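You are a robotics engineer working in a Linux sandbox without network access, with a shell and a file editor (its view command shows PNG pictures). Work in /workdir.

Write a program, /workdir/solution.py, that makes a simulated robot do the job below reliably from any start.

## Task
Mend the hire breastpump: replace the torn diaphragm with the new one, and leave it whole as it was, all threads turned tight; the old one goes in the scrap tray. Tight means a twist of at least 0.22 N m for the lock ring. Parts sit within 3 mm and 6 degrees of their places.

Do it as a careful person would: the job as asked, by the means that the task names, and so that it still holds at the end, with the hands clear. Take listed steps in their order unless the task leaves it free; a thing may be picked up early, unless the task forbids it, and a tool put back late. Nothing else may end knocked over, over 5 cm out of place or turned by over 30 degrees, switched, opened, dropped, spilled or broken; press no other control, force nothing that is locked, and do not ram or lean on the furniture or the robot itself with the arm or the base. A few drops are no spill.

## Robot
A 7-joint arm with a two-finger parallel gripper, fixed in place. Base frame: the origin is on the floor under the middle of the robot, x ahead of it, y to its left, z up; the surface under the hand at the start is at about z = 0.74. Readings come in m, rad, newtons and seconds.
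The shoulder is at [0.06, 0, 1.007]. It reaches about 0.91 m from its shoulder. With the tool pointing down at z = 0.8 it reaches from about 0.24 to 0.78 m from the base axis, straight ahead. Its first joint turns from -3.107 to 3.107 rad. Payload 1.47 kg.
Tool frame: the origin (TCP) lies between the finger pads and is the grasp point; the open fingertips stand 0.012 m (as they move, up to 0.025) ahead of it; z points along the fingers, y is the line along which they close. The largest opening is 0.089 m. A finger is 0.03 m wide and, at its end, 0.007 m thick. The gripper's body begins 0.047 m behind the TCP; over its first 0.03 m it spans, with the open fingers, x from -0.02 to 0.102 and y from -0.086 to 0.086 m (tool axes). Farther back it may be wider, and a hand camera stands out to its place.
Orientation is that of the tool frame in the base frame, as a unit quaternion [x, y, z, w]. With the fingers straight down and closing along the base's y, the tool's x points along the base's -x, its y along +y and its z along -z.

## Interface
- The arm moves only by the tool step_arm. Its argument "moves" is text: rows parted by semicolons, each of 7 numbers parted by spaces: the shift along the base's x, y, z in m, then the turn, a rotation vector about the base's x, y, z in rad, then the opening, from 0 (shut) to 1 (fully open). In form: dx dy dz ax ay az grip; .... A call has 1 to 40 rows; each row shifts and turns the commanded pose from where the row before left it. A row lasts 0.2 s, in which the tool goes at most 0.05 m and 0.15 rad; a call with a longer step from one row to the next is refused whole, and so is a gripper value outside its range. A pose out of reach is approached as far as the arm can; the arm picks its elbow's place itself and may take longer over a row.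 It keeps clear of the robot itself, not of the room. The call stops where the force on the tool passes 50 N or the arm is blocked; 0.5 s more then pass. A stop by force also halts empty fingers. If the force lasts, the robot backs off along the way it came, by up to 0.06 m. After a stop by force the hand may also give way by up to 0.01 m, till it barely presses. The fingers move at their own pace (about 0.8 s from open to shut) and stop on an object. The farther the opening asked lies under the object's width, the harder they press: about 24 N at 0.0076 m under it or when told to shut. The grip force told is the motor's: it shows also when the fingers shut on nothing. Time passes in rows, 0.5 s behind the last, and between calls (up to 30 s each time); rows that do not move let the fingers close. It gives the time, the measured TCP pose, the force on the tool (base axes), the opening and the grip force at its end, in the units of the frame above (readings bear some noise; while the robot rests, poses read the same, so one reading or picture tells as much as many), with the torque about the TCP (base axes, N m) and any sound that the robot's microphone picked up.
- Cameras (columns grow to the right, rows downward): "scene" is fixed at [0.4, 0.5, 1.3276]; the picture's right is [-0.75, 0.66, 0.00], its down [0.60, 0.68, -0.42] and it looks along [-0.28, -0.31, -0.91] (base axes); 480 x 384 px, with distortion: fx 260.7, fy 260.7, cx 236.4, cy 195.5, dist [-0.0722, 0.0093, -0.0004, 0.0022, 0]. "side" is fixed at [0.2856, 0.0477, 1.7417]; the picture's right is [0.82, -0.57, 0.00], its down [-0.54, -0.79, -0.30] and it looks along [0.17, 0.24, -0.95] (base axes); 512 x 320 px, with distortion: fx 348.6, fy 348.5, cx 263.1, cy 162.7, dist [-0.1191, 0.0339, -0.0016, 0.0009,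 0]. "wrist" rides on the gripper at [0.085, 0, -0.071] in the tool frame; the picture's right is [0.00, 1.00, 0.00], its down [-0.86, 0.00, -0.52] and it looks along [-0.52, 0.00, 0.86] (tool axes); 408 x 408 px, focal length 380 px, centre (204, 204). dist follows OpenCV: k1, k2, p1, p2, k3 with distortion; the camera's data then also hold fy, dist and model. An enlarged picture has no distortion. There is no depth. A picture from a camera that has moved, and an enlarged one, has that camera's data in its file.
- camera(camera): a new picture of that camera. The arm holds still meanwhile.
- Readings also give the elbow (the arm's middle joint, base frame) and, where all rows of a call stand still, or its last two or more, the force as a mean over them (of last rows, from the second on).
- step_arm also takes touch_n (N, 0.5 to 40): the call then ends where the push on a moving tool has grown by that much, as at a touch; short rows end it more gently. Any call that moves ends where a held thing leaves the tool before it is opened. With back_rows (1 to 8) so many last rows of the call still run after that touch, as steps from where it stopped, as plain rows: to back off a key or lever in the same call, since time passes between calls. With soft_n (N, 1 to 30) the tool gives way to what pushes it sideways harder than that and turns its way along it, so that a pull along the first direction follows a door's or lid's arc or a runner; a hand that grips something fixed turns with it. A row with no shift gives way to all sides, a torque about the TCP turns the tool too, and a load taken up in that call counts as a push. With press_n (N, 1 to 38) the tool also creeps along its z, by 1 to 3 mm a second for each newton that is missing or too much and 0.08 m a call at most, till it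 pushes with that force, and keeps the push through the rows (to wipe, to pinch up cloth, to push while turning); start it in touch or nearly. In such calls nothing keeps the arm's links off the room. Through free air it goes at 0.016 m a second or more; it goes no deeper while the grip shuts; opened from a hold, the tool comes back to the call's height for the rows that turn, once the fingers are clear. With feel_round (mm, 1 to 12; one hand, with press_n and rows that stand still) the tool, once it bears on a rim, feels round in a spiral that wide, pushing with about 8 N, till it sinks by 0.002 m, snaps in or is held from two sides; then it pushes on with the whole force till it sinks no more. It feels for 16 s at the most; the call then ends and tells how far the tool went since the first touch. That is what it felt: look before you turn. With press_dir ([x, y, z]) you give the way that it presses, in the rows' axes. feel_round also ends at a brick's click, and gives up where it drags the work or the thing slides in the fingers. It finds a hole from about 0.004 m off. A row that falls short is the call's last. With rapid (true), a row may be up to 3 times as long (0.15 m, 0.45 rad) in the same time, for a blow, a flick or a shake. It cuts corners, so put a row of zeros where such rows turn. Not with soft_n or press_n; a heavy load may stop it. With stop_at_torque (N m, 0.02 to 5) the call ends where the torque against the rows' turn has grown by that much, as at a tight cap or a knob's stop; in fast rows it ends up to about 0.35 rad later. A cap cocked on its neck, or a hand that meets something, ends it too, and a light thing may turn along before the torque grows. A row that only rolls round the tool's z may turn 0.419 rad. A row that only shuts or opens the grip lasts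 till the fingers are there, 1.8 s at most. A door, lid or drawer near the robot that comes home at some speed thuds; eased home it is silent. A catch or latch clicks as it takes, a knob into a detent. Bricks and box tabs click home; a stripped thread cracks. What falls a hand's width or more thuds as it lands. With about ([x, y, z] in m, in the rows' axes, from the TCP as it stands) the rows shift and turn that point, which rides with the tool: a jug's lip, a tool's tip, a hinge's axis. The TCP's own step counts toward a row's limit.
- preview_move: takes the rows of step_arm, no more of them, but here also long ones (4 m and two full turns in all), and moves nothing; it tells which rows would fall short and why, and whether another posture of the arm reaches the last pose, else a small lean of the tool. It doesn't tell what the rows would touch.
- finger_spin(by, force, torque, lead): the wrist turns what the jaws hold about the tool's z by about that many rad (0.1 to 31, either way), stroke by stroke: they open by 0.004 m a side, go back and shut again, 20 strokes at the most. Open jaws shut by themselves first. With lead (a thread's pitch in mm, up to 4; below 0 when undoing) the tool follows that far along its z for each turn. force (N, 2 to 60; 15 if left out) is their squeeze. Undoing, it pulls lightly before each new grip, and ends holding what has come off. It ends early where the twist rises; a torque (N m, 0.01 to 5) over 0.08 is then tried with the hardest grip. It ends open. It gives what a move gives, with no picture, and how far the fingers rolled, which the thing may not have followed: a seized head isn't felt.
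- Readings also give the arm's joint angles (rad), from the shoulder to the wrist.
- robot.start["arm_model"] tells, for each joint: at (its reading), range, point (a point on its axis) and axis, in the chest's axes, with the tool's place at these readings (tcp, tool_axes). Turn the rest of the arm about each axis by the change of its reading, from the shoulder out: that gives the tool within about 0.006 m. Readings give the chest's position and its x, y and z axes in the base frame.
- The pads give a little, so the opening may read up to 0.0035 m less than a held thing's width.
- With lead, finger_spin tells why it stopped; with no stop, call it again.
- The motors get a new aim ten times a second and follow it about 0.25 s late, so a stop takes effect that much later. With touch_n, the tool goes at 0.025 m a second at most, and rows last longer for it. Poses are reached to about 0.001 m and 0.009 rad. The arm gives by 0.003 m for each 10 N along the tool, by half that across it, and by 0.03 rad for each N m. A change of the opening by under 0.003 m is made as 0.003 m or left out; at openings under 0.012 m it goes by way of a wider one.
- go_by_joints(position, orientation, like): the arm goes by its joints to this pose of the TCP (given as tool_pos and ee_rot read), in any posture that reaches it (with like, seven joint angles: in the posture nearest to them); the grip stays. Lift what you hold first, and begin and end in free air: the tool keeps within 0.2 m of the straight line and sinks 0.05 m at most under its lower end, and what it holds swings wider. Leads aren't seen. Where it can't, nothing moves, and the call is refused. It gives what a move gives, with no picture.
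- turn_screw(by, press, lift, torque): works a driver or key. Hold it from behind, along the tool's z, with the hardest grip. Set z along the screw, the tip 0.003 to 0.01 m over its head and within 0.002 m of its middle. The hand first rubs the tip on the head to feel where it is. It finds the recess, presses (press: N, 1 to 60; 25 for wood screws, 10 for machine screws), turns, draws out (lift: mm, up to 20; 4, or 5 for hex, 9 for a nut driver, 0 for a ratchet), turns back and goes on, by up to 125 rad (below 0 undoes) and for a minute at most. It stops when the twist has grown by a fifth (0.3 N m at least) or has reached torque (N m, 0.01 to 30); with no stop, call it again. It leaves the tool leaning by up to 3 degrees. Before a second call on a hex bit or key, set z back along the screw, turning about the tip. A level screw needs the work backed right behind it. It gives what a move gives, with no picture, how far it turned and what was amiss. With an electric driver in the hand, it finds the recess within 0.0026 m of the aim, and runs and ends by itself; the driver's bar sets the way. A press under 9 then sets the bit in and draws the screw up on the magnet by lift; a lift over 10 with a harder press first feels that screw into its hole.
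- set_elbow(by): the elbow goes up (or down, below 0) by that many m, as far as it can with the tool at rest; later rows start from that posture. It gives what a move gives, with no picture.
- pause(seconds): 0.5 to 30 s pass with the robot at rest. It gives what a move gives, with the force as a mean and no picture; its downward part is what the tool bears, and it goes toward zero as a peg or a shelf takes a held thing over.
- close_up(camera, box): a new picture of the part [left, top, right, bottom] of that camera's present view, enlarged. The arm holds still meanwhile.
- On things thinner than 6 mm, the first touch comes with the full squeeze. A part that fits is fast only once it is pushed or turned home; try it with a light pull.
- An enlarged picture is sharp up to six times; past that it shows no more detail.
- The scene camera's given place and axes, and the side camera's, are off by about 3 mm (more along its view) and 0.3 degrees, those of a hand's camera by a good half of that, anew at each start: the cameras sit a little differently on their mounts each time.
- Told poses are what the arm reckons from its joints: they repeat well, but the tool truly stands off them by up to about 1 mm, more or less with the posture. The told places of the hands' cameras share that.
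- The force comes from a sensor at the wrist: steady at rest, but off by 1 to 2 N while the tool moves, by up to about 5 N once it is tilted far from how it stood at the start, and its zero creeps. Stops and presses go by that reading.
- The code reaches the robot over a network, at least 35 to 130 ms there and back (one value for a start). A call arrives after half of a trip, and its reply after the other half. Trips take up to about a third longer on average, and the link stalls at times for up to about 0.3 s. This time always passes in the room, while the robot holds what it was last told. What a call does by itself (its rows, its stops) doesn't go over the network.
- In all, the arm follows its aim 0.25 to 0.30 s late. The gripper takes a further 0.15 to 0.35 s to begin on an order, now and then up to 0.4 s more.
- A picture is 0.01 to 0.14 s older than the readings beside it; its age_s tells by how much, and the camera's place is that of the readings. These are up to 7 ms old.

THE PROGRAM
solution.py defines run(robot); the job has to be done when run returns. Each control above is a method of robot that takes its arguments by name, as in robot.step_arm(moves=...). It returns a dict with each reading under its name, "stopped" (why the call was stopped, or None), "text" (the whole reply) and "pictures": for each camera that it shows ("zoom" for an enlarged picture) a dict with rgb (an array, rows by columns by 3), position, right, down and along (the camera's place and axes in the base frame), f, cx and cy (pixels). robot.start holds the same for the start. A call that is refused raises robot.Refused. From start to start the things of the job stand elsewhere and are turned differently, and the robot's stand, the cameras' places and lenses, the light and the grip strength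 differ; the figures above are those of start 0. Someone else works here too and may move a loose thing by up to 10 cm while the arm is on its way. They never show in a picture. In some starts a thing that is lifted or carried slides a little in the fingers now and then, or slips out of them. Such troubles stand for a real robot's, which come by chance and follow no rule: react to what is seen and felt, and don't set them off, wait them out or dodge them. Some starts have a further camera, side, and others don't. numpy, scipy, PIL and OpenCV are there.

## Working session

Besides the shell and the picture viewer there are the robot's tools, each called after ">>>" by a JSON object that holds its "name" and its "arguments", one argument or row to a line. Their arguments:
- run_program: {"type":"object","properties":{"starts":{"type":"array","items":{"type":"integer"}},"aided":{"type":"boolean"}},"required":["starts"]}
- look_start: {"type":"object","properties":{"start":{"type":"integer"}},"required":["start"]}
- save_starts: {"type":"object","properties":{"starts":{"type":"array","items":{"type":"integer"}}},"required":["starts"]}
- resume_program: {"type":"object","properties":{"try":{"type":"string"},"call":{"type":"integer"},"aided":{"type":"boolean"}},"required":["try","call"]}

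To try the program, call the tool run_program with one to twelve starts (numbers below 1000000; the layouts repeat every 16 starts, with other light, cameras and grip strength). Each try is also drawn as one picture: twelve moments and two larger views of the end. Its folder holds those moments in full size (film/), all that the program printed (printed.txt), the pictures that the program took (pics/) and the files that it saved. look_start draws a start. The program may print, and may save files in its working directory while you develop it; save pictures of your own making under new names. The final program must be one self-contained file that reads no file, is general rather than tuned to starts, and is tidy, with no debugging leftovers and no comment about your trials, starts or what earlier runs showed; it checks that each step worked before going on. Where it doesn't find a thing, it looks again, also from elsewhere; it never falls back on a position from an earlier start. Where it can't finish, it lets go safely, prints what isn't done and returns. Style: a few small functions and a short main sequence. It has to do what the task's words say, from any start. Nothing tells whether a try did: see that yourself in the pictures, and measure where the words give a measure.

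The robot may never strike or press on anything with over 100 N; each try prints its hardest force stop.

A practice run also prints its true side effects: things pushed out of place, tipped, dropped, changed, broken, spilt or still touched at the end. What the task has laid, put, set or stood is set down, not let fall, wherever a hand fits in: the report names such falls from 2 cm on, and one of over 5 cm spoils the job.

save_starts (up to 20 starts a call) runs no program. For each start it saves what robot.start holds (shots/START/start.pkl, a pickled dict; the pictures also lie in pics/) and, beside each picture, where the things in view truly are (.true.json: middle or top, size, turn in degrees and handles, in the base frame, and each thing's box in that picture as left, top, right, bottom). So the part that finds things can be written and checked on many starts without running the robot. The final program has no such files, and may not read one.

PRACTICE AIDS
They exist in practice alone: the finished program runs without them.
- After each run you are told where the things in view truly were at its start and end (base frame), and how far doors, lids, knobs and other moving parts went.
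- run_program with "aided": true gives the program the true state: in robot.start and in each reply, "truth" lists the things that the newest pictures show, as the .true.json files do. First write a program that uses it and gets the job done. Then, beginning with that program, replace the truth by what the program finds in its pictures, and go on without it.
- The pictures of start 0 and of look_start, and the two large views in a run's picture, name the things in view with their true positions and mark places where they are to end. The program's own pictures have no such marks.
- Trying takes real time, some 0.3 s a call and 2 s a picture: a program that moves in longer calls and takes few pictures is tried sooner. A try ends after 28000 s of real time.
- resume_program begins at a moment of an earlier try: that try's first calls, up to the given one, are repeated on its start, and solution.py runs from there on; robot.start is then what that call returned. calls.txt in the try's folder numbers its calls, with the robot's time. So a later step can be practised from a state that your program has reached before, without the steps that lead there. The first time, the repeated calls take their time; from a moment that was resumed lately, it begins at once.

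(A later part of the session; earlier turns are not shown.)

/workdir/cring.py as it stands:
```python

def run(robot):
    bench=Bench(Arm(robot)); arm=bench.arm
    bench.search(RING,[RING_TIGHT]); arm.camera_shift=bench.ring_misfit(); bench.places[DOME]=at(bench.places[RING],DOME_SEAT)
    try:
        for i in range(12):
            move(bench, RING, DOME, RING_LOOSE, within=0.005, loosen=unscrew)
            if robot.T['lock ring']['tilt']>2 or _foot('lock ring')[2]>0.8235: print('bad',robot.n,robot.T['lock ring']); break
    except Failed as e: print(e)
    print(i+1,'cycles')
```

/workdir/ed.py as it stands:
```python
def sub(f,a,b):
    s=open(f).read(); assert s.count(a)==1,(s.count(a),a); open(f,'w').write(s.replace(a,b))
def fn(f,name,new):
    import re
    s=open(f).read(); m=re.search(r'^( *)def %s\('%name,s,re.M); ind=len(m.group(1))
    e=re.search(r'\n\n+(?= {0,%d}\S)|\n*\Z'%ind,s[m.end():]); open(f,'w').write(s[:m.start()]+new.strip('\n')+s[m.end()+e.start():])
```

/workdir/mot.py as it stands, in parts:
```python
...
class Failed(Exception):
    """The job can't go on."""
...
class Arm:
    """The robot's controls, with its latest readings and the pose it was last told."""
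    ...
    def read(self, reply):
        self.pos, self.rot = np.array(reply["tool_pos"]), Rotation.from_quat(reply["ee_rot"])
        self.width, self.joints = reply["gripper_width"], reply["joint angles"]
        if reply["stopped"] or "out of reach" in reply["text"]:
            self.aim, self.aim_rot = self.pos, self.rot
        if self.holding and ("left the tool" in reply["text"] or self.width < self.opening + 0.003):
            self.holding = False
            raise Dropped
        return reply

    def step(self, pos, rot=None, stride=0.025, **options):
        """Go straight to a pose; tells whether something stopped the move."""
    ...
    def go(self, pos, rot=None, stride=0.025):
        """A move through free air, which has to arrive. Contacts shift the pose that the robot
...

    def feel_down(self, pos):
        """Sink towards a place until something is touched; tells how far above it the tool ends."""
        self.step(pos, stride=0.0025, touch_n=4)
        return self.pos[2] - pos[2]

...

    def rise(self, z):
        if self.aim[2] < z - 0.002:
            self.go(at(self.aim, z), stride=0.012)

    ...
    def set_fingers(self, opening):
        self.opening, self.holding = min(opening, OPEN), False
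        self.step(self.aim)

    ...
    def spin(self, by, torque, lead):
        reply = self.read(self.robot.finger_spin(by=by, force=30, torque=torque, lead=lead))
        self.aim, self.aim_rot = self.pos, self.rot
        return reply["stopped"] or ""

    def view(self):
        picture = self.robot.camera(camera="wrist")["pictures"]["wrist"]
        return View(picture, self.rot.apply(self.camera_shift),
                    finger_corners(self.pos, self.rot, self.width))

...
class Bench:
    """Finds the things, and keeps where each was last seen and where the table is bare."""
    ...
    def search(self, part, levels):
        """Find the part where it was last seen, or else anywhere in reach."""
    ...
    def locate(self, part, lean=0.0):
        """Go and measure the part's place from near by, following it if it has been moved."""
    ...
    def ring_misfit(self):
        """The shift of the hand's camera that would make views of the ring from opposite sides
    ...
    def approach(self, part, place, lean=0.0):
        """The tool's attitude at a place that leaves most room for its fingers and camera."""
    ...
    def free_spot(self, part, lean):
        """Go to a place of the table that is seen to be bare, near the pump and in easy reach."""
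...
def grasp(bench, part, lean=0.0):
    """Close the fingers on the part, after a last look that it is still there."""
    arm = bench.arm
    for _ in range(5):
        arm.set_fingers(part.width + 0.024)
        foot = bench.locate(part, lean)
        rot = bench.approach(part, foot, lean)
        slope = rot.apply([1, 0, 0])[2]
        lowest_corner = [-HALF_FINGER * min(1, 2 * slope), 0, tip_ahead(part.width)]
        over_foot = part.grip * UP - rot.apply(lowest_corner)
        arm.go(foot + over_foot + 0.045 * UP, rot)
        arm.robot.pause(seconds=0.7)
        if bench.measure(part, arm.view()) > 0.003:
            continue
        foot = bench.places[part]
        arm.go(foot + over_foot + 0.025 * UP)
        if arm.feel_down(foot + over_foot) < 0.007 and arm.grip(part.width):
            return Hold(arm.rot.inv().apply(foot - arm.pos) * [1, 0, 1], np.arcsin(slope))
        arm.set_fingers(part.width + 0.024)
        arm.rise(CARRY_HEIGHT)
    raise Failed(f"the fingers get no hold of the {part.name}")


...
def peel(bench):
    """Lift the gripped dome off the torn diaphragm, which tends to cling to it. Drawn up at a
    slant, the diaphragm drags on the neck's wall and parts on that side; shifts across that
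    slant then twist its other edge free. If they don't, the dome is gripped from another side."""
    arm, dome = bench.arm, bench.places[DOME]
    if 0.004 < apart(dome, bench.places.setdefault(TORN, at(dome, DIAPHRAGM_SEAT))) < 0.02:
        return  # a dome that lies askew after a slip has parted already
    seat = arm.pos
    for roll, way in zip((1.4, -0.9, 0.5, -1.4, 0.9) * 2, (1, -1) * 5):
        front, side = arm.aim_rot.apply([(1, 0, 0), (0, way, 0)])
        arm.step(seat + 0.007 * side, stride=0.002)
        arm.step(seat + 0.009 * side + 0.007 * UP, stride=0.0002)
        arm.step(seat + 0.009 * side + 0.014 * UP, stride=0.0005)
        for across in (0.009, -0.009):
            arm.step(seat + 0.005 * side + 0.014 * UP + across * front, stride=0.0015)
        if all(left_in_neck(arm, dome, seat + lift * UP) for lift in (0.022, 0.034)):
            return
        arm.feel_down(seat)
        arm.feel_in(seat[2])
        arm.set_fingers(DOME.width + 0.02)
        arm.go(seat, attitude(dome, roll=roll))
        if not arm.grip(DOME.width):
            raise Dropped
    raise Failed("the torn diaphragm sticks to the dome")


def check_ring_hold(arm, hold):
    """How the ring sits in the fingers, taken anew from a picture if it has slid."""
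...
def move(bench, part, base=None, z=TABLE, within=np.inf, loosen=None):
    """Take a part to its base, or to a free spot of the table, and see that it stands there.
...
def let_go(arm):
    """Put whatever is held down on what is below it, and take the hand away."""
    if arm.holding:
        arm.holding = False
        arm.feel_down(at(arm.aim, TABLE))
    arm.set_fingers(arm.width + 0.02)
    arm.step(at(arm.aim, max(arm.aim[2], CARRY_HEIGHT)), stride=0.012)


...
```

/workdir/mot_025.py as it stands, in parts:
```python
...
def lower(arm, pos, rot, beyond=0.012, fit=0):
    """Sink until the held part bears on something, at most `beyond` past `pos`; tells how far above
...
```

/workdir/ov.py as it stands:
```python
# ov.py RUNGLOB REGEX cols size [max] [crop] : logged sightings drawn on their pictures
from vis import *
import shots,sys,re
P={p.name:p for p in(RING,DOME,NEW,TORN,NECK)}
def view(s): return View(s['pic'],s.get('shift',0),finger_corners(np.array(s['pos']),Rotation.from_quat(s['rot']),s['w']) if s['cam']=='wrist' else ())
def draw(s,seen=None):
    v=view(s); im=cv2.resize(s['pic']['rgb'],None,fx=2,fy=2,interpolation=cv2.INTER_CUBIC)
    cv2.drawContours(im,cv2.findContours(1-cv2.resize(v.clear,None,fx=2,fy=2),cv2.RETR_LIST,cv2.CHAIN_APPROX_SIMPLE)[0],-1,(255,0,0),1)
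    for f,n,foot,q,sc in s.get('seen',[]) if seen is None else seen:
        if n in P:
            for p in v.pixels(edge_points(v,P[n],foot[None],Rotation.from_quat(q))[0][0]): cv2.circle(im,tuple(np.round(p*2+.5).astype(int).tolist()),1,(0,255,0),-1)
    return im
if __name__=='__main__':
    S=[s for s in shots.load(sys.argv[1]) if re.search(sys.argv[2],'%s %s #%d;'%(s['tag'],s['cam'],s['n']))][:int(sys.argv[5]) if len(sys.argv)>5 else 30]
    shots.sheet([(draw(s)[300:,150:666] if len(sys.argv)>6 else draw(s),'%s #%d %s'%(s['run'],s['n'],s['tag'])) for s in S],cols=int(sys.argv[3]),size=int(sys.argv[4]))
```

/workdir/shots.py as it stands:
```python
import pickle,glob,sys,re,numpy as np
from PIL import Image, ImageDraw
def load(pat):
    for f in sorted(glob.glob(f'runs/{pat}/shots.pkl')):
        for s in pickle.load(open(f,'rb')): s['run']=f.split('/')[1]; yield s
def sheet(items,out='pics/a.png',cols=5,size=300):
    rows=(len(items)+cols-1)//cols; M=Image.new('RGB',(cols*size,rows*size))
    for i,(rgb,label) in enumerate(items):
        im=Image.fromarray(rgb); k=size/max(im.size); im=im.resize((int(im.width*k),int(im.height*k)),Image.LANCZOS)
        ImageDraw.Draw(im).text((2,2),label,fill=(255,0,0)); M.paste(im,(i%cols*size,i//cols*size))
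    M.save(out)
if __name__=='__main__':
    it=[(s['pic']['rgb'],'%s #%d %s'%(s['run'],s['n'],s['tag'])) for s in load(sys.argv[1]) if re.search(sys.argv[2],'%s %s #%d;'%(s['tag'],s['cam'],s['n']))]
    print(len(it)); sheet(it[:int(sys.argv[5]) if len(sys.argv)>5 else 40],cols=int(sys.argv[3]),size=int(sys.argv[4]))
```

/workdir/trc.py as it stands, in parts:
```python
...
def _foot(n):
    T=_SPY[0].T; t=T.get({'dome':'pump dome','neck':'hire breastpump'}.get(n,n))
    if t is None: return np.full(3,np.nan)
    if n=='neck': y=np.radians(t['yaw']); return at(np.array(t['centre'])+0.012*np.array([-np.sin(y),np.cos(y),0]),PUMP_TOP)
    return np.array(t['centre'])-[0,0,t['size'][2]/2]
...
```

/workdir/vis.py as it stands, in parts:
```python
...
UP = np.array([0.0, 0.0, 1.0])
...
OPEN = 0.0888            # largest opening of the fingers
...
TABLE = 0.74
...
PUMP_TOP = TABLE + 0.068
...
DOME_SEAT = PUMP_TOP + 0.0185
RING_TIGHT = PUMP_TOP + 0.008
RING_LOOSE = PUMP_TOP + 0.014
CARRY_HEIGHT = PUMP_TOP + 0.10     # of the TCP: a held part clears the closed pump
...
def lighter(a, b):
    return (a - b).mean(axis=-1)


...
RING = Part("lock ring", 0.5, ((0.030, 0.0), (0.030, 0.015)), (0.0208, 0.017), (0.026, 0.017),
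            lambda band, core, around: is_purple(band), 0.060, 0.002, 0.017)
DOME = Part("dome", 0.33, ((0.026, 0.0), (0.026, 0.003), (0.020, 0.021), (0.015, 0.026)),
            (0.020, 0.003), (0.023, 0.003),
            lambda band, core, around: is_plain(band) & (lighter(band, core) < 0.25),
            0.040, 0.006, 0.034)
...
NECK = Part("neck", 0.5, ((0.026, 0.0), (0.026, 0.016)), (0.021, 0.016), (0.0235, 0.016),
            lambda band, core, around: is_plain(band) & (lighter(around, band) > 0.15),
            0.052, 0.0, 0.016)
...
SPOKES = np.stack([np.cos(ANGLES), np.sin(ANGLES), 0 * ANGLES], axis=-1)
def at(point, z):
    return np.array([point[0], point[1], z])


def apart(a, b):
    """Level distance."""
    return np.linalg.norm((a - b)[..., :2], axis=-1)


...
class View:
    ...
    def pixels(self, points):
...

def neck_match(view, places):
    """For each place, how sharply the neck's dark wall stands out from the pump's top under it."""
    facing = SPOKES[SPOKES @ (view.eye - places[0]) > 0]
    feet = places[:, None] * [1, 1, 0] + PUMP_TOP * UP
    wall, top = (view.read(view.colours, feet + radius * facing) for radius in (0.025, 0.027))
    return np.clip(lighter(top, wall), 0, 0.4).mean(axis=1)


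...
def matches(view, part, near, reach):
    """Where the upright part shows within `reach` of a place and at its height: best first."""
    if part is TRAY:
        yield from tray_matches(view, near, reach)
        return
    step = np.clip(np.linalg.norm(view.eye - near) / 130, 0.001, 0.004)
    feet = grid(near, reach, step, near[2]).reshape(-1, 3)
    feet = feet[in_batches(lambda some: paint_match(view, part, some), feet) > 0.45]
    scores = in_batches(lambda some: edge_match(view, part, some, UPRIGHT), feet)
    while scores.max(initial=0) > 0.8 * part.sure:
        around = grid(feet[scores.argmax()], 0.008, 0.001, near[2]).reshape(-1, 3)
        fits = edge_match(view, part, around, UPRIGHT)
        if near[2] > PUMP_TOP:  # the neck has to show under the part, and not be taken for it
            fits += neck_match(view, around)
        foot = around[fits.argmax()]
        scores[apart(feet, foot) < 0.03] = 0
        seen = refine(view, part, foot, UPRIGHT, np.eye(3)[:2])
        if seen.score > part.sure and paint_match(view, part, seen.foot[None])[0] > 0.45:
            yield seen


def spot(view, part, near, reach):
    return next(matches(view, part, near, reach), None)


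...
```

```bash
cd /workdir; grep -h finger_spin runs/0{22,23,25,46,47,55,56}*/log.txt | sed -e "s/.*'by': \([-0-9]*\).*\] \(STOP:[a-z ,]*\)\?.*/\1 \2/" | sort | uniq -c; python3 - <<'E'
import re,glob
for f in ['runs/063_start109/log.txt','runs/063_start98/log.txt','runs/063_start5/log.txt']:
    L=[l for l in open(f).read().split('\n') if 'camera{' not in l]
    for i,l in enumerate(L):
        m=re.match(r' +lock ring \[.*\] tilt(\d+)',l)
        if m and int(m.group(1))>12: print(f); print('\n'.join(re.sub(r' j\[[^]]*\]|step_arm','',x).replace(', ',',').replace('0.','.')[:170] for x in L[i-13:i+2])); break
E
```

```text
     55 -22 STOP:it has come off its thread and is still held 
      5 25 
     43 25 STOP:the twist at the wrist rose to the torque asked for 
runs/063_start109/log.txt
178  t868 [.4329,.4202,.9088] F[.8,.2,-1.2] w.0596/22
        pump dome [.432,.42,.9] tilt1 yaw7 rel[.8 .7 8.8]
        lock ring [.433,.421,.891] tilt0 yaw30 rel[-.5  .4 17.8]
179  t874 [.4164,.3979,.9221] F[.5,-.1,-1.1] w.0596/21
        pump dome [.417,.397,.913] tilt2 yaw179 rel[-.3  1.1  9.1]
        lock ring [.416,.397,.905] tilt1 yaw-158 rel[-1.   .3 17.1]
        pump dome [.418,.398,.913] tilt3 yaw179 rel[1.1 1.2 9.1]
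    > spot dome NONE
181  t876 [.4164,.3972,1.0805] F[.6,-.2,-1.2] w.0596/22
        pump dome [.417,.397,1.072] tilt3 yaw179 rel[.2 .6 8.5]
        lock ring [.416,.397,1.063] tilt1 yaw-158 rel[-.5 -.1 17.5]
182 go_by_joints t878 [.4095,.3916,1.0799] F[.3,.5,-.5] w.0596/22
        pump dome [.413,.395,1.072] tilt33 yaw173 rel[-.   .3  9.3]
        lock ring [.415,.398,1.065] tilt32 yaw-163 rel[-.6 -.2 17.1]
184  t880 [.3233,.5114,.9211] F[.4,-.1,-.6] w.0596/22 ['heard: thud']
runs/063_start98/log.txt
129 finger_spin{'by': -22,'force': 30,'torque': 1.0,'lead': -3} t656 [.4281,.2496,.8621] F[-.4,-.6,.1] w.0597/23 STOP:it has come off its thread and is still held ['finge
        lock ring [.428,.249,.837] tilt1 yaw149 rel[ .1 -.5 25.1]
## set_down lock ring dome
130  t657 [.428,.2496,.9082] F[-.5,-.9,-.1] w.0597/23
        lock ring [.428,.25,.883] tilt1 yaw149 rel[-.2  .4 25.2]
131  t663 [.411,.2349,.9219] F[-.4,-.5,.5] w.0597/23
        lock ring [.411,.235,.896] tilt1 yaw-9 rel[ .  -.1 25.9]
    > spot dome .54 err[ 5.6  2.9 -.5] tilt0
    > spot_held lock ring .82 err[ .7 -.6  . ] tilt1
134  t665 [.4321,.2527,.8987] F[.0,-.6,-.1] w.0597/23
        lock ring [.433,.253,.873] tilt1 yaw-9 rel[ .6  .3 25.7]
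135 {'touch_n': 4} t668 [.4314,.2524,.8661] F[-.9,-1.3,1.5]T[.13,-.05,.01] w.0597/23 STOP:stopped in row 15: the force on the tool changed by as much as was asked; the co
        pump dome [.428,.249,.843] tilt0 yaw1 rel[-5.  1. 23.]
        lock ring [.43,.252,.841] tilt18 yaw-10 rel[-1.7 -.4 25.1]
136 {'press_n': 8,'press_dir': [0,0,-1],'feel_round': 4} t685 [.4392,.255,.8638] F[-2.8,2.5,6.5]T[.27,.05,-.03] w.0597/23 ['the tool went since the first touch: [.0075,.0
runs/063_start5/log.txt
        lock ring [.493,.095,.846] tilt0 yaw-165 rel[ 3.2  .1 12.8]
201 {'press_n': 8,'press_dir': [0,0,-1],'feel_round': 4} t884 [.4866,.0979,.846] F[-.4,.5,2.7]T[-.07,.01,.01] w.0596/22 STOP:stopped in row 1: it sank and bears again,or 
        pump dome [.492,.098,.843] tilt0 yaw-56 rel[5.  .9 3.6]
        lock ring [.491,.099,.835] tilt0 yaw-166 rel[ 3.3 -.3 11.4]
        torn diaphragm [.504,.098,.827] tilt0 yaw-100 rel[14.9  3.  2.8]
202 {'press_n': 8,'press_dir': [0,0,-1],'feel_round': 4} t901 [.4946,.0955,.8443] F[1.3,1.8,7.3]T[-.01,-.08,-.02] w.0596/22 ['the tool went since the first touch: [.0082,
        pump dome [.5,.096,.846] tilt8 yaw-51 rel[ 5.6  .6 -1. ]
        lock ring [.499,.097,.834] tilt4 yaw-164 rel[ 3.3 -.7 1.8]
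203  t902 [.494,.0951,.8444] F[2.0,3.1,4.7]T[.1,-.01,-.02] w.0596/22
        lock ring [.498,.096,.834] tilt4 yaw-164 rel[ 2.8 -.2 1.8]
        torn diaphragm [.504,.097,.827] tilt0 yaw-94 rel[ 8.   .  18.5]
204 {'press_n': 8,'press_dir': [0,0,-1],'feel_round': 4} t919 [.4906,.0939,.8407] F[.9,-.9,7.4]T[.0,.06,.09] w.0596/22 ['the tool went since the first touch: [-.0033,-.00
        pump dome [.493,.095,.844] tilt1 yaw-48 rel[ 3.  -.5 -3. ]
        lock ring [.494,.095,.831] tilt15 yaw-160 rel[ 2.4 -.3 1.1]
        torn diaphragm [.503,.098,.827] tilt0 yaw-91 rel[11.3 -1.1 15.1]
```

```bash
cd /workdir && cat > rs.py <<'E'
# ring set-down statistics
import re,glob,sys,numpy as np
for f in sorted(glob.glob('runs/%s/log.txt'%sys.argv[1])):
    P={};on=False;o=[];cur=''
    for l in open(f).read().split('\n'):
        m=re.match(r' +(.*?) \[(.*?)\] tilt(\d+) yaw(-?\d+)',l)
        if m and '>' not in l: P[m.group(1)]=(np.array(eval(m.group(2))),int(m.group(3)),np.radians(int(m.group(4))))
        if l.startswith('##'):
            if on: o.append(cur+'>%.0f/%d'%(P['lock ring'][0][2]*1000-830,P['lock ring'][1]))
            on='set_down lock ring dome' in l; cur=''
        elif on and 'spot dome' in l and 'err' in l:
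            p,_,y=P['hire breastpump']; n=p[:2]+0.012*np.array([-np.sin(y),np.cos(y)])
            e=np.array(re.search(r'err\[(.*?)\]',l).group(1).split(),float)
            cur+='o%.0fe%.1f'%(np.linalg.norm(P['pump dome'][0][:2]-n)*1000,np.hypot(*e[:2]))
        elif on and 'feel_round' in l: cur+='f' if 'sank' in l else 'F'
        if on and 'limit' in l: cur+='!!'
    print(f[5:-8],' '.join(o))
E
python3 rs.py '063*'; python3 rs.py '05[56]*' | cut -c10- | tr '\n' ';'; python3 ov.py 063_start98 '#132;' 1 600
```

```text
063_start101 o1e0.8>0/0 o1e0.8>0/0 o1e1.1>0/0 o1e0.2>0/0 o2e0.3>0/0 o2e0.8>0/0 o2e0.9F>0/0 o4e0.3>0/0 o4e0.5>0/0 o4e0.6>0/0 o4e0.6>0/0
063_start105 o0e1.5>1/0 o0e1.2>0/0 o0e1.1>0/0 o0e1.0>0/0 o0e1.6>0/0 o0e1.7>0/0 o1e0.9F>0/0 o0e0.8ff>0/0 o1e1.3>0/0 o1e1.0>0/0 o1e1.6ff>0/0
063_start109 o1e0.5>0/0 o0e0.4>0/0 o1e0.3>0/0 o2e0.6>0/0 o2e0.6>0/0
063_start5 o1e0.9>0/0 o1e1.8F>0/0 o1e1.4>0/0 o2e1.8>0/0 o1e1.4FFF>5/2
063_start8 o0e1.1>0/0 o0e1.4>0/0 o1e1.0>0/0 o3e1.0>0/0 o4e1.0f>0/0 o4e1.3f>0/0
063_start98 o1e1.2ff>0/0 o2e1.0f>0/0 o0e0.7>0/0 o2e0.2>0/0 o2e6.3FFFFo8e6.7FFF>10/15
100 o1e0.5>0/0;101 o2e1.2>1/15 o5e0.7f>10/10;102 o1e2.1>0/0;103 o1e0.3>0/0;104 o1e0.9>0/0;105 o1e0.8F>0/0;106 o0e1.4>0/0;107 o2e2.0>0/0;96 o1e0.9>0/0;97 o1e0.4>0/0;98 o2e0.8>11/24 o4e0.4>11/16;99 o0e0.4>0/0;108 o0e1.5>0/0;109 o0e1.0>-82/180;110 ;111 o2e1.2>0/0;112 o1e1.2>0/0;113 o1e1.1>2/5;114 o1e0.7F>0/0;115 o1e0.8>0/0;116 o0e1.0>0/0;117 o1e0.8>0/0;118 o1e1.0>0/0;119 o1e1.5>0/0;
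```

View /workdir/pics/a.png

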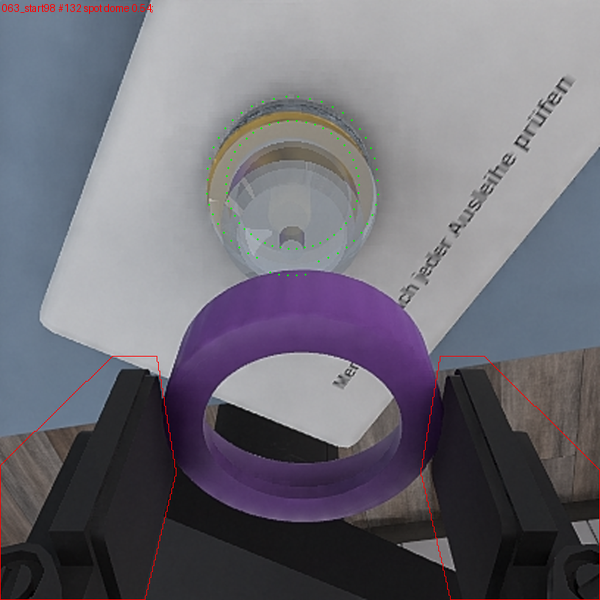

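```bash
cd /workdir && cat > /tmp/e.py <<'E'
import sys; sys.path.insert(0,'/workdir')
from ed import *
sub('vis.py','''        if near[2] > PUMP_TOP:  # the neck has to show under the part, and not be taken for it
            fits += neck_match(view, around)
''','''        if part is DOME and near[2] > PUMP_TOP:  # the neck is under it, and mustn't be taken for it
            fits += neck_match(view, around + (PUMP_TOP - near[2]) * UP) - neck_match(view, around)
''')
fn('vis.py','neck_match','''def neck_match(view, feet):
    """For each foot, how sharply a dark wall like the neck's stands out from the ground there."""
    facing = SPOKES[SPOKES @ (view.eye - feet[0]) > 0]
    wall, ground = (view.read(view.colours, feet[:, None] + r * facing) for r in (0.025, 0.027))
    return np.clip(lighter(ground, wall), 0, 0.4).mean(axis=1)
''')
E
python3 /tmp/e.py; cat > evd.py <<'E'
# dome on neck vs truth
from vis import *
import shots,ov,sys
E=[]
for pat in sys.argv[1:]:
  for s in shots.load(pat):
    t=s['T'].get('pump dome')
    for f,n,foot,q,sc in s.get('seen',[]):
        if f=='spot' and n=='dome' and s['pos'][2]<1 and foot[2]>.82 and abs(t['centre'][2]-.8435)<.002 and apart(foot,np.array(t['centre']))<.02:
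            m=spot(ov.view(s),DOME,foot,0.02); c=np.array(t['centre']); p=s['T']['hire breastpump']; y=np.radians(p['yaw'])
            o=apart(c,p['centre']+0.012*np.array([-np.sin(y),np.cos(y),0])); e=apart(m.foot,c) if m else 1; E.append(e)
            if e>0.0025 or o>0.0035: print(s['run'],s['n'],'off %.0f err %.1f old %.1f'%(o*1000,e*1000,apart(foot,c)*1000),end=' | ')
print(len(E),np.percentile(E,[50,90,97]).round(4))
E
python3 evd.py '02[235]*' '04[67]*' '05[456]*' '063*'; ./lf 063_start5 | grep -n 'set_down' | tr '\n' ' '
```

```text
022_start12 130 off 5 err 1.5 old 1.5 | 022_start12 133 off 5 err 1.8 old 1.8 | 022_start12 136 off 5 err 1.5 old 1.6 | 022_start12 149 off 4 err 1.9 old 1.9 | 022_start12 152 off 4 err 1.8 old 1.8 | 022_start12 155 off 4 err 1.7 old 1.7 | 023_start7 172 off 4 err 2.0 old 2.9 | 023_start7 193 off 4 err 3.6 old 4.7 | 054_start18 209 off 1 err 1000.0 old 6.4 | 054_start18 212 off 1 err 1000.0 old 9.3 | 054_start18 215 off 1 err 1000.0 old 8.2 | 054_start18 218 off 1 err 1000.0 old 9.5 | 054_start18 221 off 1 err 1000.0 old 7.9 | 054_start18 224 off 1 err 1000.0 old 6.7 | 054_start18 227 off 1 err 1000.0 old 8.2 | 054_start18 230 off 1 err 1000.0 old 6.8 | 054_start18 233 off 1 err 1000.0 old 6.8 | 054_start18 236 off 1 err 1000.0 old 7.4 | 054_start18 239 off 1 err 1000.0 old 8.4 | 055_start101 177 off 5 err 0.7 old 0.7 | 055_start98 190 off 4 err 0.5 old 0.4 | 063_start5 179 off 12 err 9.6 old 9.6 | 063_start5 185 off 12 err 10.0 old 10.0 | 063_start5 191 off 12 err 10.0 old 10.1 | 063_start5 197 off 12 err 9.5 old 6.1 | 063_start98 147 off 9 err 0.7 old 6.6 | 063_start98 192 off 8 err 1.1 old 7.7 | 283 [0.0011 0.0019 1.    ]
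34:## set_down lock ring dome 66:## set_down lock ring dome 133:## set_down lock ring dome 167:## set_down lock ring dome 220:## set_down lock ring dome 268:## set_down lock ring dome 
```

```bash
cd /workdir && ./lf 063_start5 | sed -n '220,246p' | cut -c1-150; cat > /tmp/t.py <<'E'
import sys; sys.path.insert(0,'/workdir')
from vis import *
import shots,ov
it=[]
for r,n in [('063_start5',179),('063_start98',147),('054_start18',209),('023_start7',193)]:
  for s in shots.load(r):
    if s['n']==n:
        f,nn,foot,q,sc=s['seen'][0]; v=ov.view(s)
        c=(v.pixels(foot+0.01*UP)*2).astype(int); x0,y0=max(0,c[0]-200),max(0,c[1]-200)
        it.append((ov.draw(s)[y0:y0+400,x0:x0+400],'%s %d'%(s['run'],s['n'])))
shots.sheet(it,cols=4,size=330)
E
python3 /tmp/t.py
```

```text
## set_down lock ring dome
150  t751 [.5033,.0986,.9077] F[.0,.0,1.2] w.0588/22
  lock ring [.504,.099,.89] tilt0 yaw0 rel[-.6  .5 17.7]
151  t756 [.4777,.0892,.9218] F[.1,-.1,1.3] w.0588/22
  lock ring [.477,.089,.904] tilt0 yaw-158 rel[-.7  .  17.8]
    > spot dome .59 err[-1.2 -.8 -.5] tilt0
    > spot_held lock ring .85 err[-1.8 -.6  .6] tilt2
154  t758 [.5043,.0975,.8909] F[.0,.3,1.6] w.0588/22
  lock ring [.505,.098,.873] tilt2 yaw-158 rel[-.  -.4 17.9]
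155 {'touch_n': 4} t762 [.5041,.0968,.8616] F[.4,.0,1.5] w.0588/23 STOP:stopped in row 14: touch
  lock ring [.504,.097,.844] tilt0 yaw-158 rel[-.8 -.2 17.6]
156 {'press_n': 8,'press_dir': [0,0,-1],'feel_round': 4} t779 [.5027,.0976,.8555] F[-1.0,-1.0,11.2]T[-.18,.22,.0] w.0588/23 ['the tool went since the 
  pump dome [.502,.097,.843] tilt0 yaw-109 rel[-1.1  .6 12.5]
  lock ring [.502,.098,.84] tilt11 yaw-156 rel[-1.  -.4 15.5]
157  t780 [.5028,.0976,.8555] F[-1.0,-1.7,8.7]T[-.12,.18,.01] w.0588/22
158 {'press_n': 8,'press_dir': [0,0,-1],'feel_round': 4} t797 [.4946,.0951,.85] F[-5.1,4.2,11.5]T[-.12,-.04,-.04] w.0588/22 ['the tool went since the 
  pump dome [.495,.095,.843] tilt0 yaw-109 rel[-.2  .3  7. ]
  lock ring [.494,.095,.835] tilt1 yaw-159 rel[-1.8  .2 14.9]
159  t798 [.4949,.0946,.85] F[-2.2,3.4,8.0]T[.02,-.02,.04] w.0588/22
160 {'press_n': 8,'press_dir': [0,0,-1],'feel_round': 4} t814 [.4979,.0882,.8493] F[2.7,6.2,8.4]T[.24,.05,-.14] w.0588/22 ['the tool went since the fi
  pump dome [.499,.089,.844] tilt1 yaw-118 rel[ .7 -.6  5.4]
  lock ring [.498,.089,.835] tilt2 yaw-163 rel[-1.1 -.5 14.3]
  torn d [.503,.097,.828] tilt0 yaw-103 rel[ 4.  -7.7 21.9]
161  t815 [.4964,.0871,.8494] F[2.7,4.2,5.7]T[.15,.02,-.08] w.0588/23
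  pump dome [.497,.088,.844] tilt1 yaw-118 rel[ .2 -.7  5.5]
  lock ring [.496,.087,.835] tilt2 yaw-163 rel[-1.7  .3 14.3]
162  t817 [.4964,.0871,.8494] F[.1,.3,1.5] w.0800/0
```

View /workdir/pics/a.png

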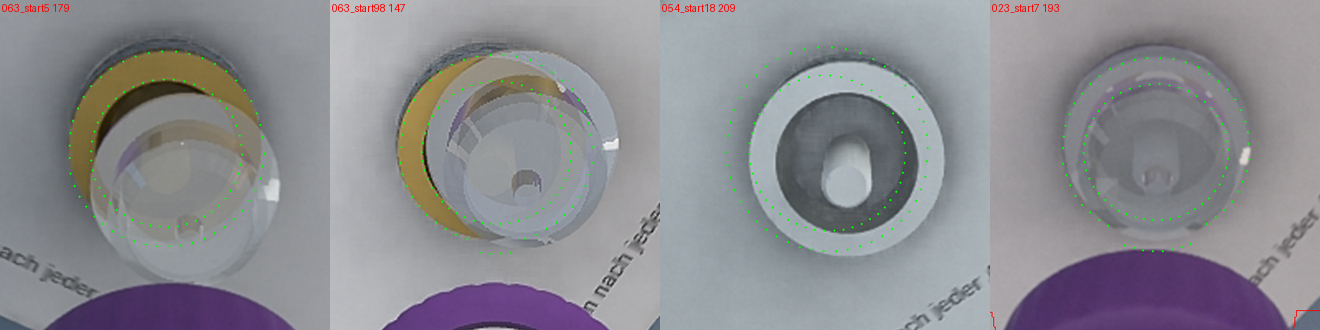

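```bash
cd /workdir
cat > /tmp/e.py <<'E'
import sys; sys.path.insert(0,'/workdir')
from ed import *
s=open('mot.py').read()
a=s.index('    def feel_down('); b=s.index('    def rise(')
s=s[:a]+'''    def feel_down(self, z, stride=0.0025):
        """Sink towards a height until something is touched; tells how far above it the tool ends."""
        self.step(at(self.aim, z), stride=stride, touch_n=4)
        return self.pos[2] - z

    def feel_in(self):
        """Ease the held part off the rim that it bears on, and into the hole."""
        self.step(self.aim, press_n=8, press_dir=[0, 0, -1], feel_round=4)
        self.aim = self.pos
        self.step(self.aim + 0.002 * UP)

    def feel_over(self, z):
        """Lower the held ring onto its thread, where the tool is at this height. Where it lands on
        a rim, a light push shows on which side, and it is shifted that way. Tells if it got there."""
        for _ in range(25):
            free = self.force[2]
            self.feel_down(z - 0.012, stride=0.001)
            if self.pos[2] < z + 0.002:
                return self.pos[2] > z - 0.01
            self.step(self.aim - 0.0015 * UP)
            pushed = self.torque
            self.step(self.aim + 0.0035 * UP)
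            if self.force[2] < free - 3:  # the thread has caught it
                return True
            side = np.cross(UP, pushed - self.torque)
            self.step(self.aim + 0.001 * side / max(np.linalg.norm(side), 0.02))
        return False

'''+s[b:]
open('mot.py','w').write(s)
sub('mot.py','''reply["joint angles"]
''','''reply["joint angles"]
        self.force, self.torque = np.array(reply["contact_force"]), np.array(reply["wrist_torque"])
''')
sub('mot.py','''        arm.feel_down(seat)
        arm.feel_in(seat[2])
''','''        if arm.feel_down(seat[2]) > 0.003:
            arm.feel_in()
''')
sub('mot.py','arm.feel_down(foot + over_foot)','arm.feel_down(foot[2] + over_foot[2])')
sub('mot.py','arm.feel_down(at(arm.aim, TABLE))','arm.feel_down(TABLE)')
fn('mot.py','set_down','''def lower(arm, base, z, leeway):
    """Feel the held part down onto its base; tells whether the tool ends near this height."""
    if base is DOME:
        return arm.feel_over(z)
    arm.feel_down(z - 0.012)
    if base is NECK and 0.003 < arm.pos[2] - z < 0.02:
        arm.feel_in()
    return abs(arm.pos[2] - z) < leeway


def set_down(bench, part, hold, base, z):
    """Carry the held part to its base, or to a free spot of the table, and let go of it there."""
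    arm = bench.arm
    for attempt in range(4):
        arm.rise(CARRY_HEIGHT)
        goal = at(bench.locate(base, hold.lean), z) if base else bench.free_spot(part, hold.lean)
        if part is RING:
            hold = check_ring_hold(arm, hold)
        rot = bench.approach(base or part, goal, hold.lean)
        pos = goal - rot.apply(hold.foot)
        arm.go(pos + 0.042 * UP, rot)
        # A wrong height means that the pump was moved or, if not, that the part has slid.
        if lower(arm, base, pos[2], 0.0035 if z > PUMP_TOP and not attempt else 0.011):
            arm.set_fingers(part.width + 0.02)
            bench.places[part] = goal
            arm.rise(arm.aim[2] + 0.045)
            return goal
    raise Failed(f"the {part.name} doesn't go into its place")
''')
E
python3 /tmp/e.py; cat > cring.py <<'E'

_fo=Arm.feel_over; _rng=np.random.default_rng(3); _E=[0]
def _f(s,z):
    a=_rng.uniform(0,6.28)+s.pos[0]*1000; s.go(s.aim+_E[0]*np.array([np.cos(a),np.sin(a),0])); n=s.robot.n; r=_fo(s,z)
    print('e%.1f:%d pecks %s z%.0f t%d'%(_E[0]*1000,(s.robot.n-n)//4,r,_foot('lock ring')[2]*1000-800,s.robot.T['lock ring']['tilt']),end='; '); return r
Arm.feel_over=_f
def run(robot):
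    bench=Bench(Arm(robot)); arm=bench.arm
    bench.search(RING,[RING_TIGHT]); arm.camera_shift=bench.ring_misfit(); bench.places[DOME]=at(bench.places[RING],DOME_SEAT)
    try:
        for e in (.001,.002,.0015,.003,.002,.005):
            _E[0]=e; move(bench, RING, DOME, RING_LOOSE, loosen=unscrew)
            if robot.T['lock ring']['tilt']>2 or _foot('lock ring')[2]>0.8235: print('bad',robot.n,robot.T['lock ring']); break
            grasp(bench,RING); arm.holding=False; arm.spin(25,.35,3); arm.set_fingers(OPEN); arm.rise(CARRY_HEIGHT); bench.places[RING][2]=RING_TIGHT
    except Failed as e: print(e)
E
./mk cring.py
```

```text
(no output)
```

>>> {"name": "run_program", "arguments": {
  "starts": [101,109,8,98],
  "aided": true
}}

```text
start 101: the program ran to its end; ended at 1087 s after 254 calls; force stops 0; side effects: none; picture: runs/064_start101/film.png
truly, at the start (base frame, m): hire breastpump middle [0.505, 0.099, 0.782], turned -134.0 degrees; new diaphragm middle [0.819, 0.355, 0.754], turned 142.0 degrees; pump dome middle [0.514, 0.09, 0.843], turned -134.0 degrees; lock ring middle [0.514, 0.09, 0.824], turned -134.0 degrees; torn diaphragm middle [0.514, 0.09, 0.827], turned -134.0 degrees; scrap top [0.65, -0.26, 0.744], turned -90.0 degrees; scrap tray middle [0.65, -0.26, 0.754], turned -90.0 degrees
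truly, at the end (base frame, m): hire breastpump middle [0.505, 0.099, 0.782], turned -134.0 degrees; new diaphragm middle [0.819, 0.355, 0.754], turned 142.0 degrees; pump dome middle [0.513, 0.091, 0.843], turned -131.0 degrees; lock ring middle [0.514, 0.09, 0.824], turned -147.0 degrees; torn diaphragm middle [0.513, 0.091, 0.827], turned -133.0 degrees; scrap top [0.65, -0.26, 0.744], turned -90.0 degrees; leaflet middle [0.874, -0.033, 0.873], turned -80.0 degrees; scrap tray middle [0.65, -0.26, 0.754], turned -90.0 degrees
e1.0:1 pecks True z22 t0; e2.0:0 pecks True z22 t0; e1.5:1 pecks True z22 t0; e3.0:1 pecks True z22 t0; e2.0:3 pecks True z22 t0; e5.0:5 pecks True z22 t0;

start 109: the program ran to its end; ended at 1463 s after 672 calls; force stops 0; side effects: hp ring is still touched; picture: runs/064_start109/film.png
truly, at the start (base frame, m): hire breastpump middle [0.448, 0.42, 0.782], turned -26.0 degrees; new diaphragm middle [0.318, 0.564, 0.754], turned -171.0 degrees; pump dome middle [0.454, 0.43, 0.843], turned -26.0 degrees; lock ring middle [0.454, 0.43, 0.824], turned -26.0 degrees; torn diaphragm middle [0.454, 0.43, 0.827], turned -26.0 degrees; scrap top [0.714, 0.276, 0.744], turned -45.0 degrees
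truly, at the end (base frame, m): hire breastpump middle [0.45, 0.413, 0.782], turned -27.0 degrees; new diaphragm middle [0.318, 0.564, 0.754], turned -171.0 degrees; pump dome middle [0.454, 0.42, 0.844], turned -8.0 degrees; lock ring middle [0.455, 0.421, 0.835], turned -32.0 degrees; torn diaphragm middle [0.456, 0.423, 0.828], turned -15.0 degrees; scrap top [0.714, 0.276, 0.744], turned -45.0 degrees; leaflet middle [0.63, 0.623, 0.873], turned -43.0 degrees; scrap tray middle [0.714, 0.276, 0.754], turned -45.0 degrees
e1.0:0 pecks True z22 t0; e2.0:1 pecks True z22 t0; e1.5:2 pecks True z22 t0; e3.0:7 pecks True z22 t0; e2.0:5 pecks True z22 t0; e5.0:25 pecks False z24 t1; e5.0:25 pecks False z24 t2; e5.0:25 pecks False z36 t16; e5.0:25 pecks False z26 t6; the lock ring doesn't go into its place

start 8: the program ran to its end; ended at 1132 s after 279 calls; force stops 0; side effects: none; picture: runs/064_start8/film.png
truly, at the start (base frame, m): hire breastpump middle [0.476, 0.207, 0.782], turned -54.0 degrees; new diaphragm middle [0.278, 0.381, 0.754], turned 11.0 degrees; pump dome middle [0.486, 0.214, 0.843], turned -54.0 degrees; lock ring middle [0.486, 0.214, 0.824], turned -54.0 degrees; torn diaphragm middle [0.486, 0.214, 0.827], turned -54.0 degrees; scrap top [0.714, 0.134, 0.744], turned -45.0 degrees
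truly, at the end (base frame, m): hire breastpump middle [0.474, 0.205, 0.782], turned -55.0 degrees; new diaphragm middle [0.278, 0.381, 0.754], turned 11.0 degrees; pump dome middle [0.484, 0.212, 0.843], turned -45.0 degrees; lock ring middle [0.484, 0.212, 0.824], turned -85.0 degrees; torn diaphragm middle [0.484, 0.212, 0.827], turned -53.0 degrees; scrap top [0.714, 0.134, 0.744], turned -45.0 degrees; scrap tray middle [0.714, 0.134, 0.754], turned -45.0 degrees; leaflet middle [0.744, 0.394, 0.873], turned -40.0 degrees
e1.0:2 pecks True z22 t0; e2.0:2 pecks True z22 t0; e1.5:0 pecks True z22 t0; e3.0:6 pecks True z22 t0; e2.0:0 pecks True z22 t0; e5.0:7 pecks True z22 t0;

start 98: the program ran to its end; ended at 1074 s after 274 calls; force stops 0; side effects: none; picture: runs/064_start98/film.png
truly, at the start (base frame, m): hire breastpump middle [0.438, 0.241, 0.782], turned -17.0 degrees; new diaphragm middle [0.186, 0.479, 0.754], turned -67.0 degrees; pump dome middle [0.442, 0.252, 0.843], turned -17.0 degrees; lock ring middle [0.442, 0.253, 0.824], turned -17.0 degrees; torn diaphragm middle [0.442, 0.252, 0.827], turned -17.0 degrees; scrap top [0.714, 0.205, 0.744], turned -45.0 degrees; scrap tray middle [0.714, 0.205, 0.754], turned -45.0 degrees
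truly, at the end (base frame, m): hire breastpump middle [0.438, 0.24, 0.782], turned -19.0 degrees; new diaphragm middle [0.186, 0.479, 0.754], turned -67.0 degrees; pump dome middle [0.441, 0.252, 0.843], turned -18.0 degrees; lock ring middle [0.442, 0.251, 0.824], turned 169.0 degrees; torn diaphragm middle [0.442, 0.252, 0.827], turned -19.0 degrees; scrap top [0.714, 0.205, 0.744], turned -45.0 degrees; scrap tray middle [0.714, 0.205, 0.754], turned -45.0 degrees; leaflet middle [0.677, 0.529, 0.873], turned -47.0 degrees
e1.0:0 pecks True z22 t0; e2.0:2 pecks True z22 t0; e1.5:1 pecks True z22 t0; e3.0:3 pecks True z22 t0; e2.0:2 pecks True z22 t0; e5.0:8 pecks True z24 t0;
```

```bash
cd /workdir; n=$(grep -n '## set_down' runs/064_start109/log.txt | tail -1 | cut -d: -f1); sed -n "$n,\$p" runs/064_start109/log.txt | grep -v 'camera{\|spot' | sed -e 's/step_arm//' -e 's/STOP.*/S/' -e "s/{'touch_n': 4}/v/" -e 's/, /,/g' -e 's/ w0.* j\[[^]]*\]//' -e 's/^        /  /' -e 's/\([^0-9]\)0\./\1./g' -e 's/ rel.*//; s/ yaw.*//; s/ t[0-9]* \[/[/' | sed -n '8,112p' | tr '\n' ' ' | sed 's/ \([0-9]* v\)/\n\1/g'
```

```text
## lower dome 253 [.4503,.4267,.8869] F[.4,.2,-1.4]   lock ring [.45,.427,.871] tilt1
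254 v[.4511,.4274,.8615] F[.6,.3,-.9] S   pump dome [.453,.43,.844] tilt0   lock ring [.451,.427,.845] tilt1 255 [.4508,.4272,.8614] F[.6,.6,1.5] 256 [.4503,.4267,.864] F[.4,.1,-.7]   lock ring [.45,.427,.848] tilt1 257 [.4515,.4262,.8635] F[.4,-.1,-1.1]   lock ring [.451,.426,.847] tilt1
258 v[.4519,.4277,.8601] F[.2,.6,-.8] S   lock ring [.452,.428,.844] tilt1 259 [.4518,.4272,.8601] F[-.4,.5,1.9]T[.08,-.01,.01]   pump dome [.453,.429,.843] tilt0 260 [.4514,.4269,.8614] F[.2,.0,-1.2]   pump dome [.452,.429,.844] tilt0   lock ring [.451,.427,.845] tilt1 261 [.4515,.4282,.8621] F[.3,.1,-1.3]   lock ring [.451,.428,.846] tilt1
262 v[.4523,.4277,.8508] F[.1,.0,-.4] S   pump dome [.452,.428,.843] tilt0   lock ring [.452,.428,.835] tilt1 263 [.4525,.4279,.8507] F[.0,.0,.9] 264 [.4519,.4275,.8527] F[.2,.4,-1.1]   lock ring [.452,.428,.836] tilt1 265 [.453,.4289,.8527] F[.3,-.1,-1.5]   lock ring [.453,.429,.836] tilt1
266 v[.453,.4292,.8472] F[.6,.3,-.8] S   pump dome [.454,.431,.844] tilt0   lock ring [.454,.43,.83] tilt0 267 [.453,.4292,.8472] F[.5,2.2,.8]T[.03,.04,.0] 268 [.4529,.4289,.8473] F[1.2,2.8,-1.9]T[.06,.04,.01] 269 [.453,.4273,.849] F[.3,.5,-.7]   pump dome [.454,.43,.843] tilt0   lock ring [.454,.428,.833] tilt0
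270 v[.4525,.4271,.8482] F[.1,.0,-.6] S   pump dome [.454,.429,.844] tilt0   lock ring [.455,.429,.831] tilt2 271 [.4524,.4273,.8482] F[-.8,-.8,.8] 272 [.4525,.427,.8499] F[.4,-.3,-1.5]   lock ring [.454,.429,.833] tilt2 273 [.4535,.4272,.8503] F[-.2,.0,-1.1]   lock ring [.456,.43,.833] tilt2
274 v[.4536,.4272,.8501] F[-.1,.0,-.9] S 275 [.4536,.4272,.8501] F[.0,-.6,1.0] 276 [.4535,.4271,.8518] F[.1,.1,-1.2]   lock ring [.456,.429,.834] tilt2 277 [.4525,.4283,.8521] F[.3,.0,-1.0]   pump dome [.454,.429,.844] tilt0   lock ring [.455,.431,.835] tilt2
278 v[.4523,.4283,.8518] F[.0,.1,-.6] S 279 [.4523,.4282,.8519] F[-2.2,-.7,4.2]T[-.16,.16,-.03] 280 [.4523,.4275,.8533] F[.0,.0,-1.1]   pump dome [.454,.429,.845] tilt1   lock ring [.455,.43,.836] tilt2 281 [.4526,.4271,.8534] F[.6,-.1,-1.4]
282 v[.4525,.4271,.8517] F[.4,.2,-.6] S   pump dome [.454,.428,.843] tilt0   lock ring [.454,.429,.834] tilt2 283 [.4525,.4272,.8517] F[.0,.0,1.1] 284 [.452,.4269,.8531] F[.3,-.1,-1.3]   pump dome [.454,.428,.845] tilt1   lock ring [.454,.429,.836] tilt2 285 [.4525,.426,.8534] F[.1,-.1,-1.0]   lock ring [.455,.428,.836] tilt2
286 v[.4524,.4261,.8514] F[.3,.0,-.9] S   pump dome [.454,.427,.843] tilt0   lock ring [.455,.429,.834] tilt2 287 [.4524,.4262,.8513] F[.3,-.1,.7] 288 [.4522,.4257,.8531] F[.3,.1,-1.1]   pump dome [.454,.427,.845] tilt1   lock ring [.454,.428,.836] tilt2 289 [.4518,.4252,.8534] F[.4,.1,-1.1]
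290 v[.4518,.4257,.8514] F[.2,.0,-.6] S   pump dome [.454,.427,.843] tilt0   lock ring [.454,.428,.834] tilt2 291 [.4518,.4257,.8514] F[-.1,-.5,1.1] 292 [.452,.4255,.8531] F[.7,1.3,-1.3]   pump dome [.454,.427,.845] tilt1   lock ring [.454,.428,.836] tilt2   torn diaphragm [.454,.429,.828] tilt2 293 [.4512,.4239,.853] F[.7,.9,-.8]   pump dome [.453,.425,.845] tilt1   lock ring [.453,.426,.836] tilt2   torn diaphragm [.454,.428,.827] tilt0
294 v[.4512,.425,.8514] F[.3,.4,-.7] S   pump dome [.453,.426,.843] tilt0   lock ring [.453,.427,.834] tilt2 295 [.4512,.425,.8513] F[.0,.0,1.2] 296 [.4512,.4245,.8528] F[.1,.2,-1.4]   pump dome [.453,.426,.845] tilt1   lock ring [.453,.427,.836] tilt2 297 [.4501,.4235,.8529] F[-.2,.4,-1.5]   pump dome [.452,.425,.844] tilt2   lock ring [.452,.426,.836] tilt2
298 v[.4502,.4238,.8529] F[-.1,-.3,-.8] S 299 [.4504,.424,.8528] F[-.1,.1,.7] 300 [.4505,.4238,.8541] F[.2,.3,-1.4]   lock ring [.452,.426,.837] tilt2 301 [.4515,.4241,.8547] F[.0,.5,-1.3]   pump dome [.453,.425,.846] tilt3   lock ring [.454,.426,.837] tilt2
302 v[.4516,.4244,.8531] F[.5,.0,-1.3] S   pump dome [.453,.425,.844] tilt2 
```

```bash
cd /workdir && cat > /tmp/e.py <<'E'
import sys; sys.path.insert(0,'/workdir')
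from ed import *
sub('mot.py','self.step(self.aim - 0.0015 * UP)','self.step(self.aim - 0.0028 * UP)')
sub('mot.py','self.step(self.aim + 0.0035 * UP)','self.step(self.aim + 0.0058 * UP)')
sub('mot.py','if self.pos[2] < z + 0.002:','if self.pos[2] < z + 0.0025:')
sub('mot.py','< free - 3:','< free - 2.5:')
sub('cring.py','(.001,.002,.0015,.003,.002,.005)','(.005,.002,.004,.003,.007)')
E
python3 /tmp/e.py; ./mk cring.py
```

```text
(no output)
```

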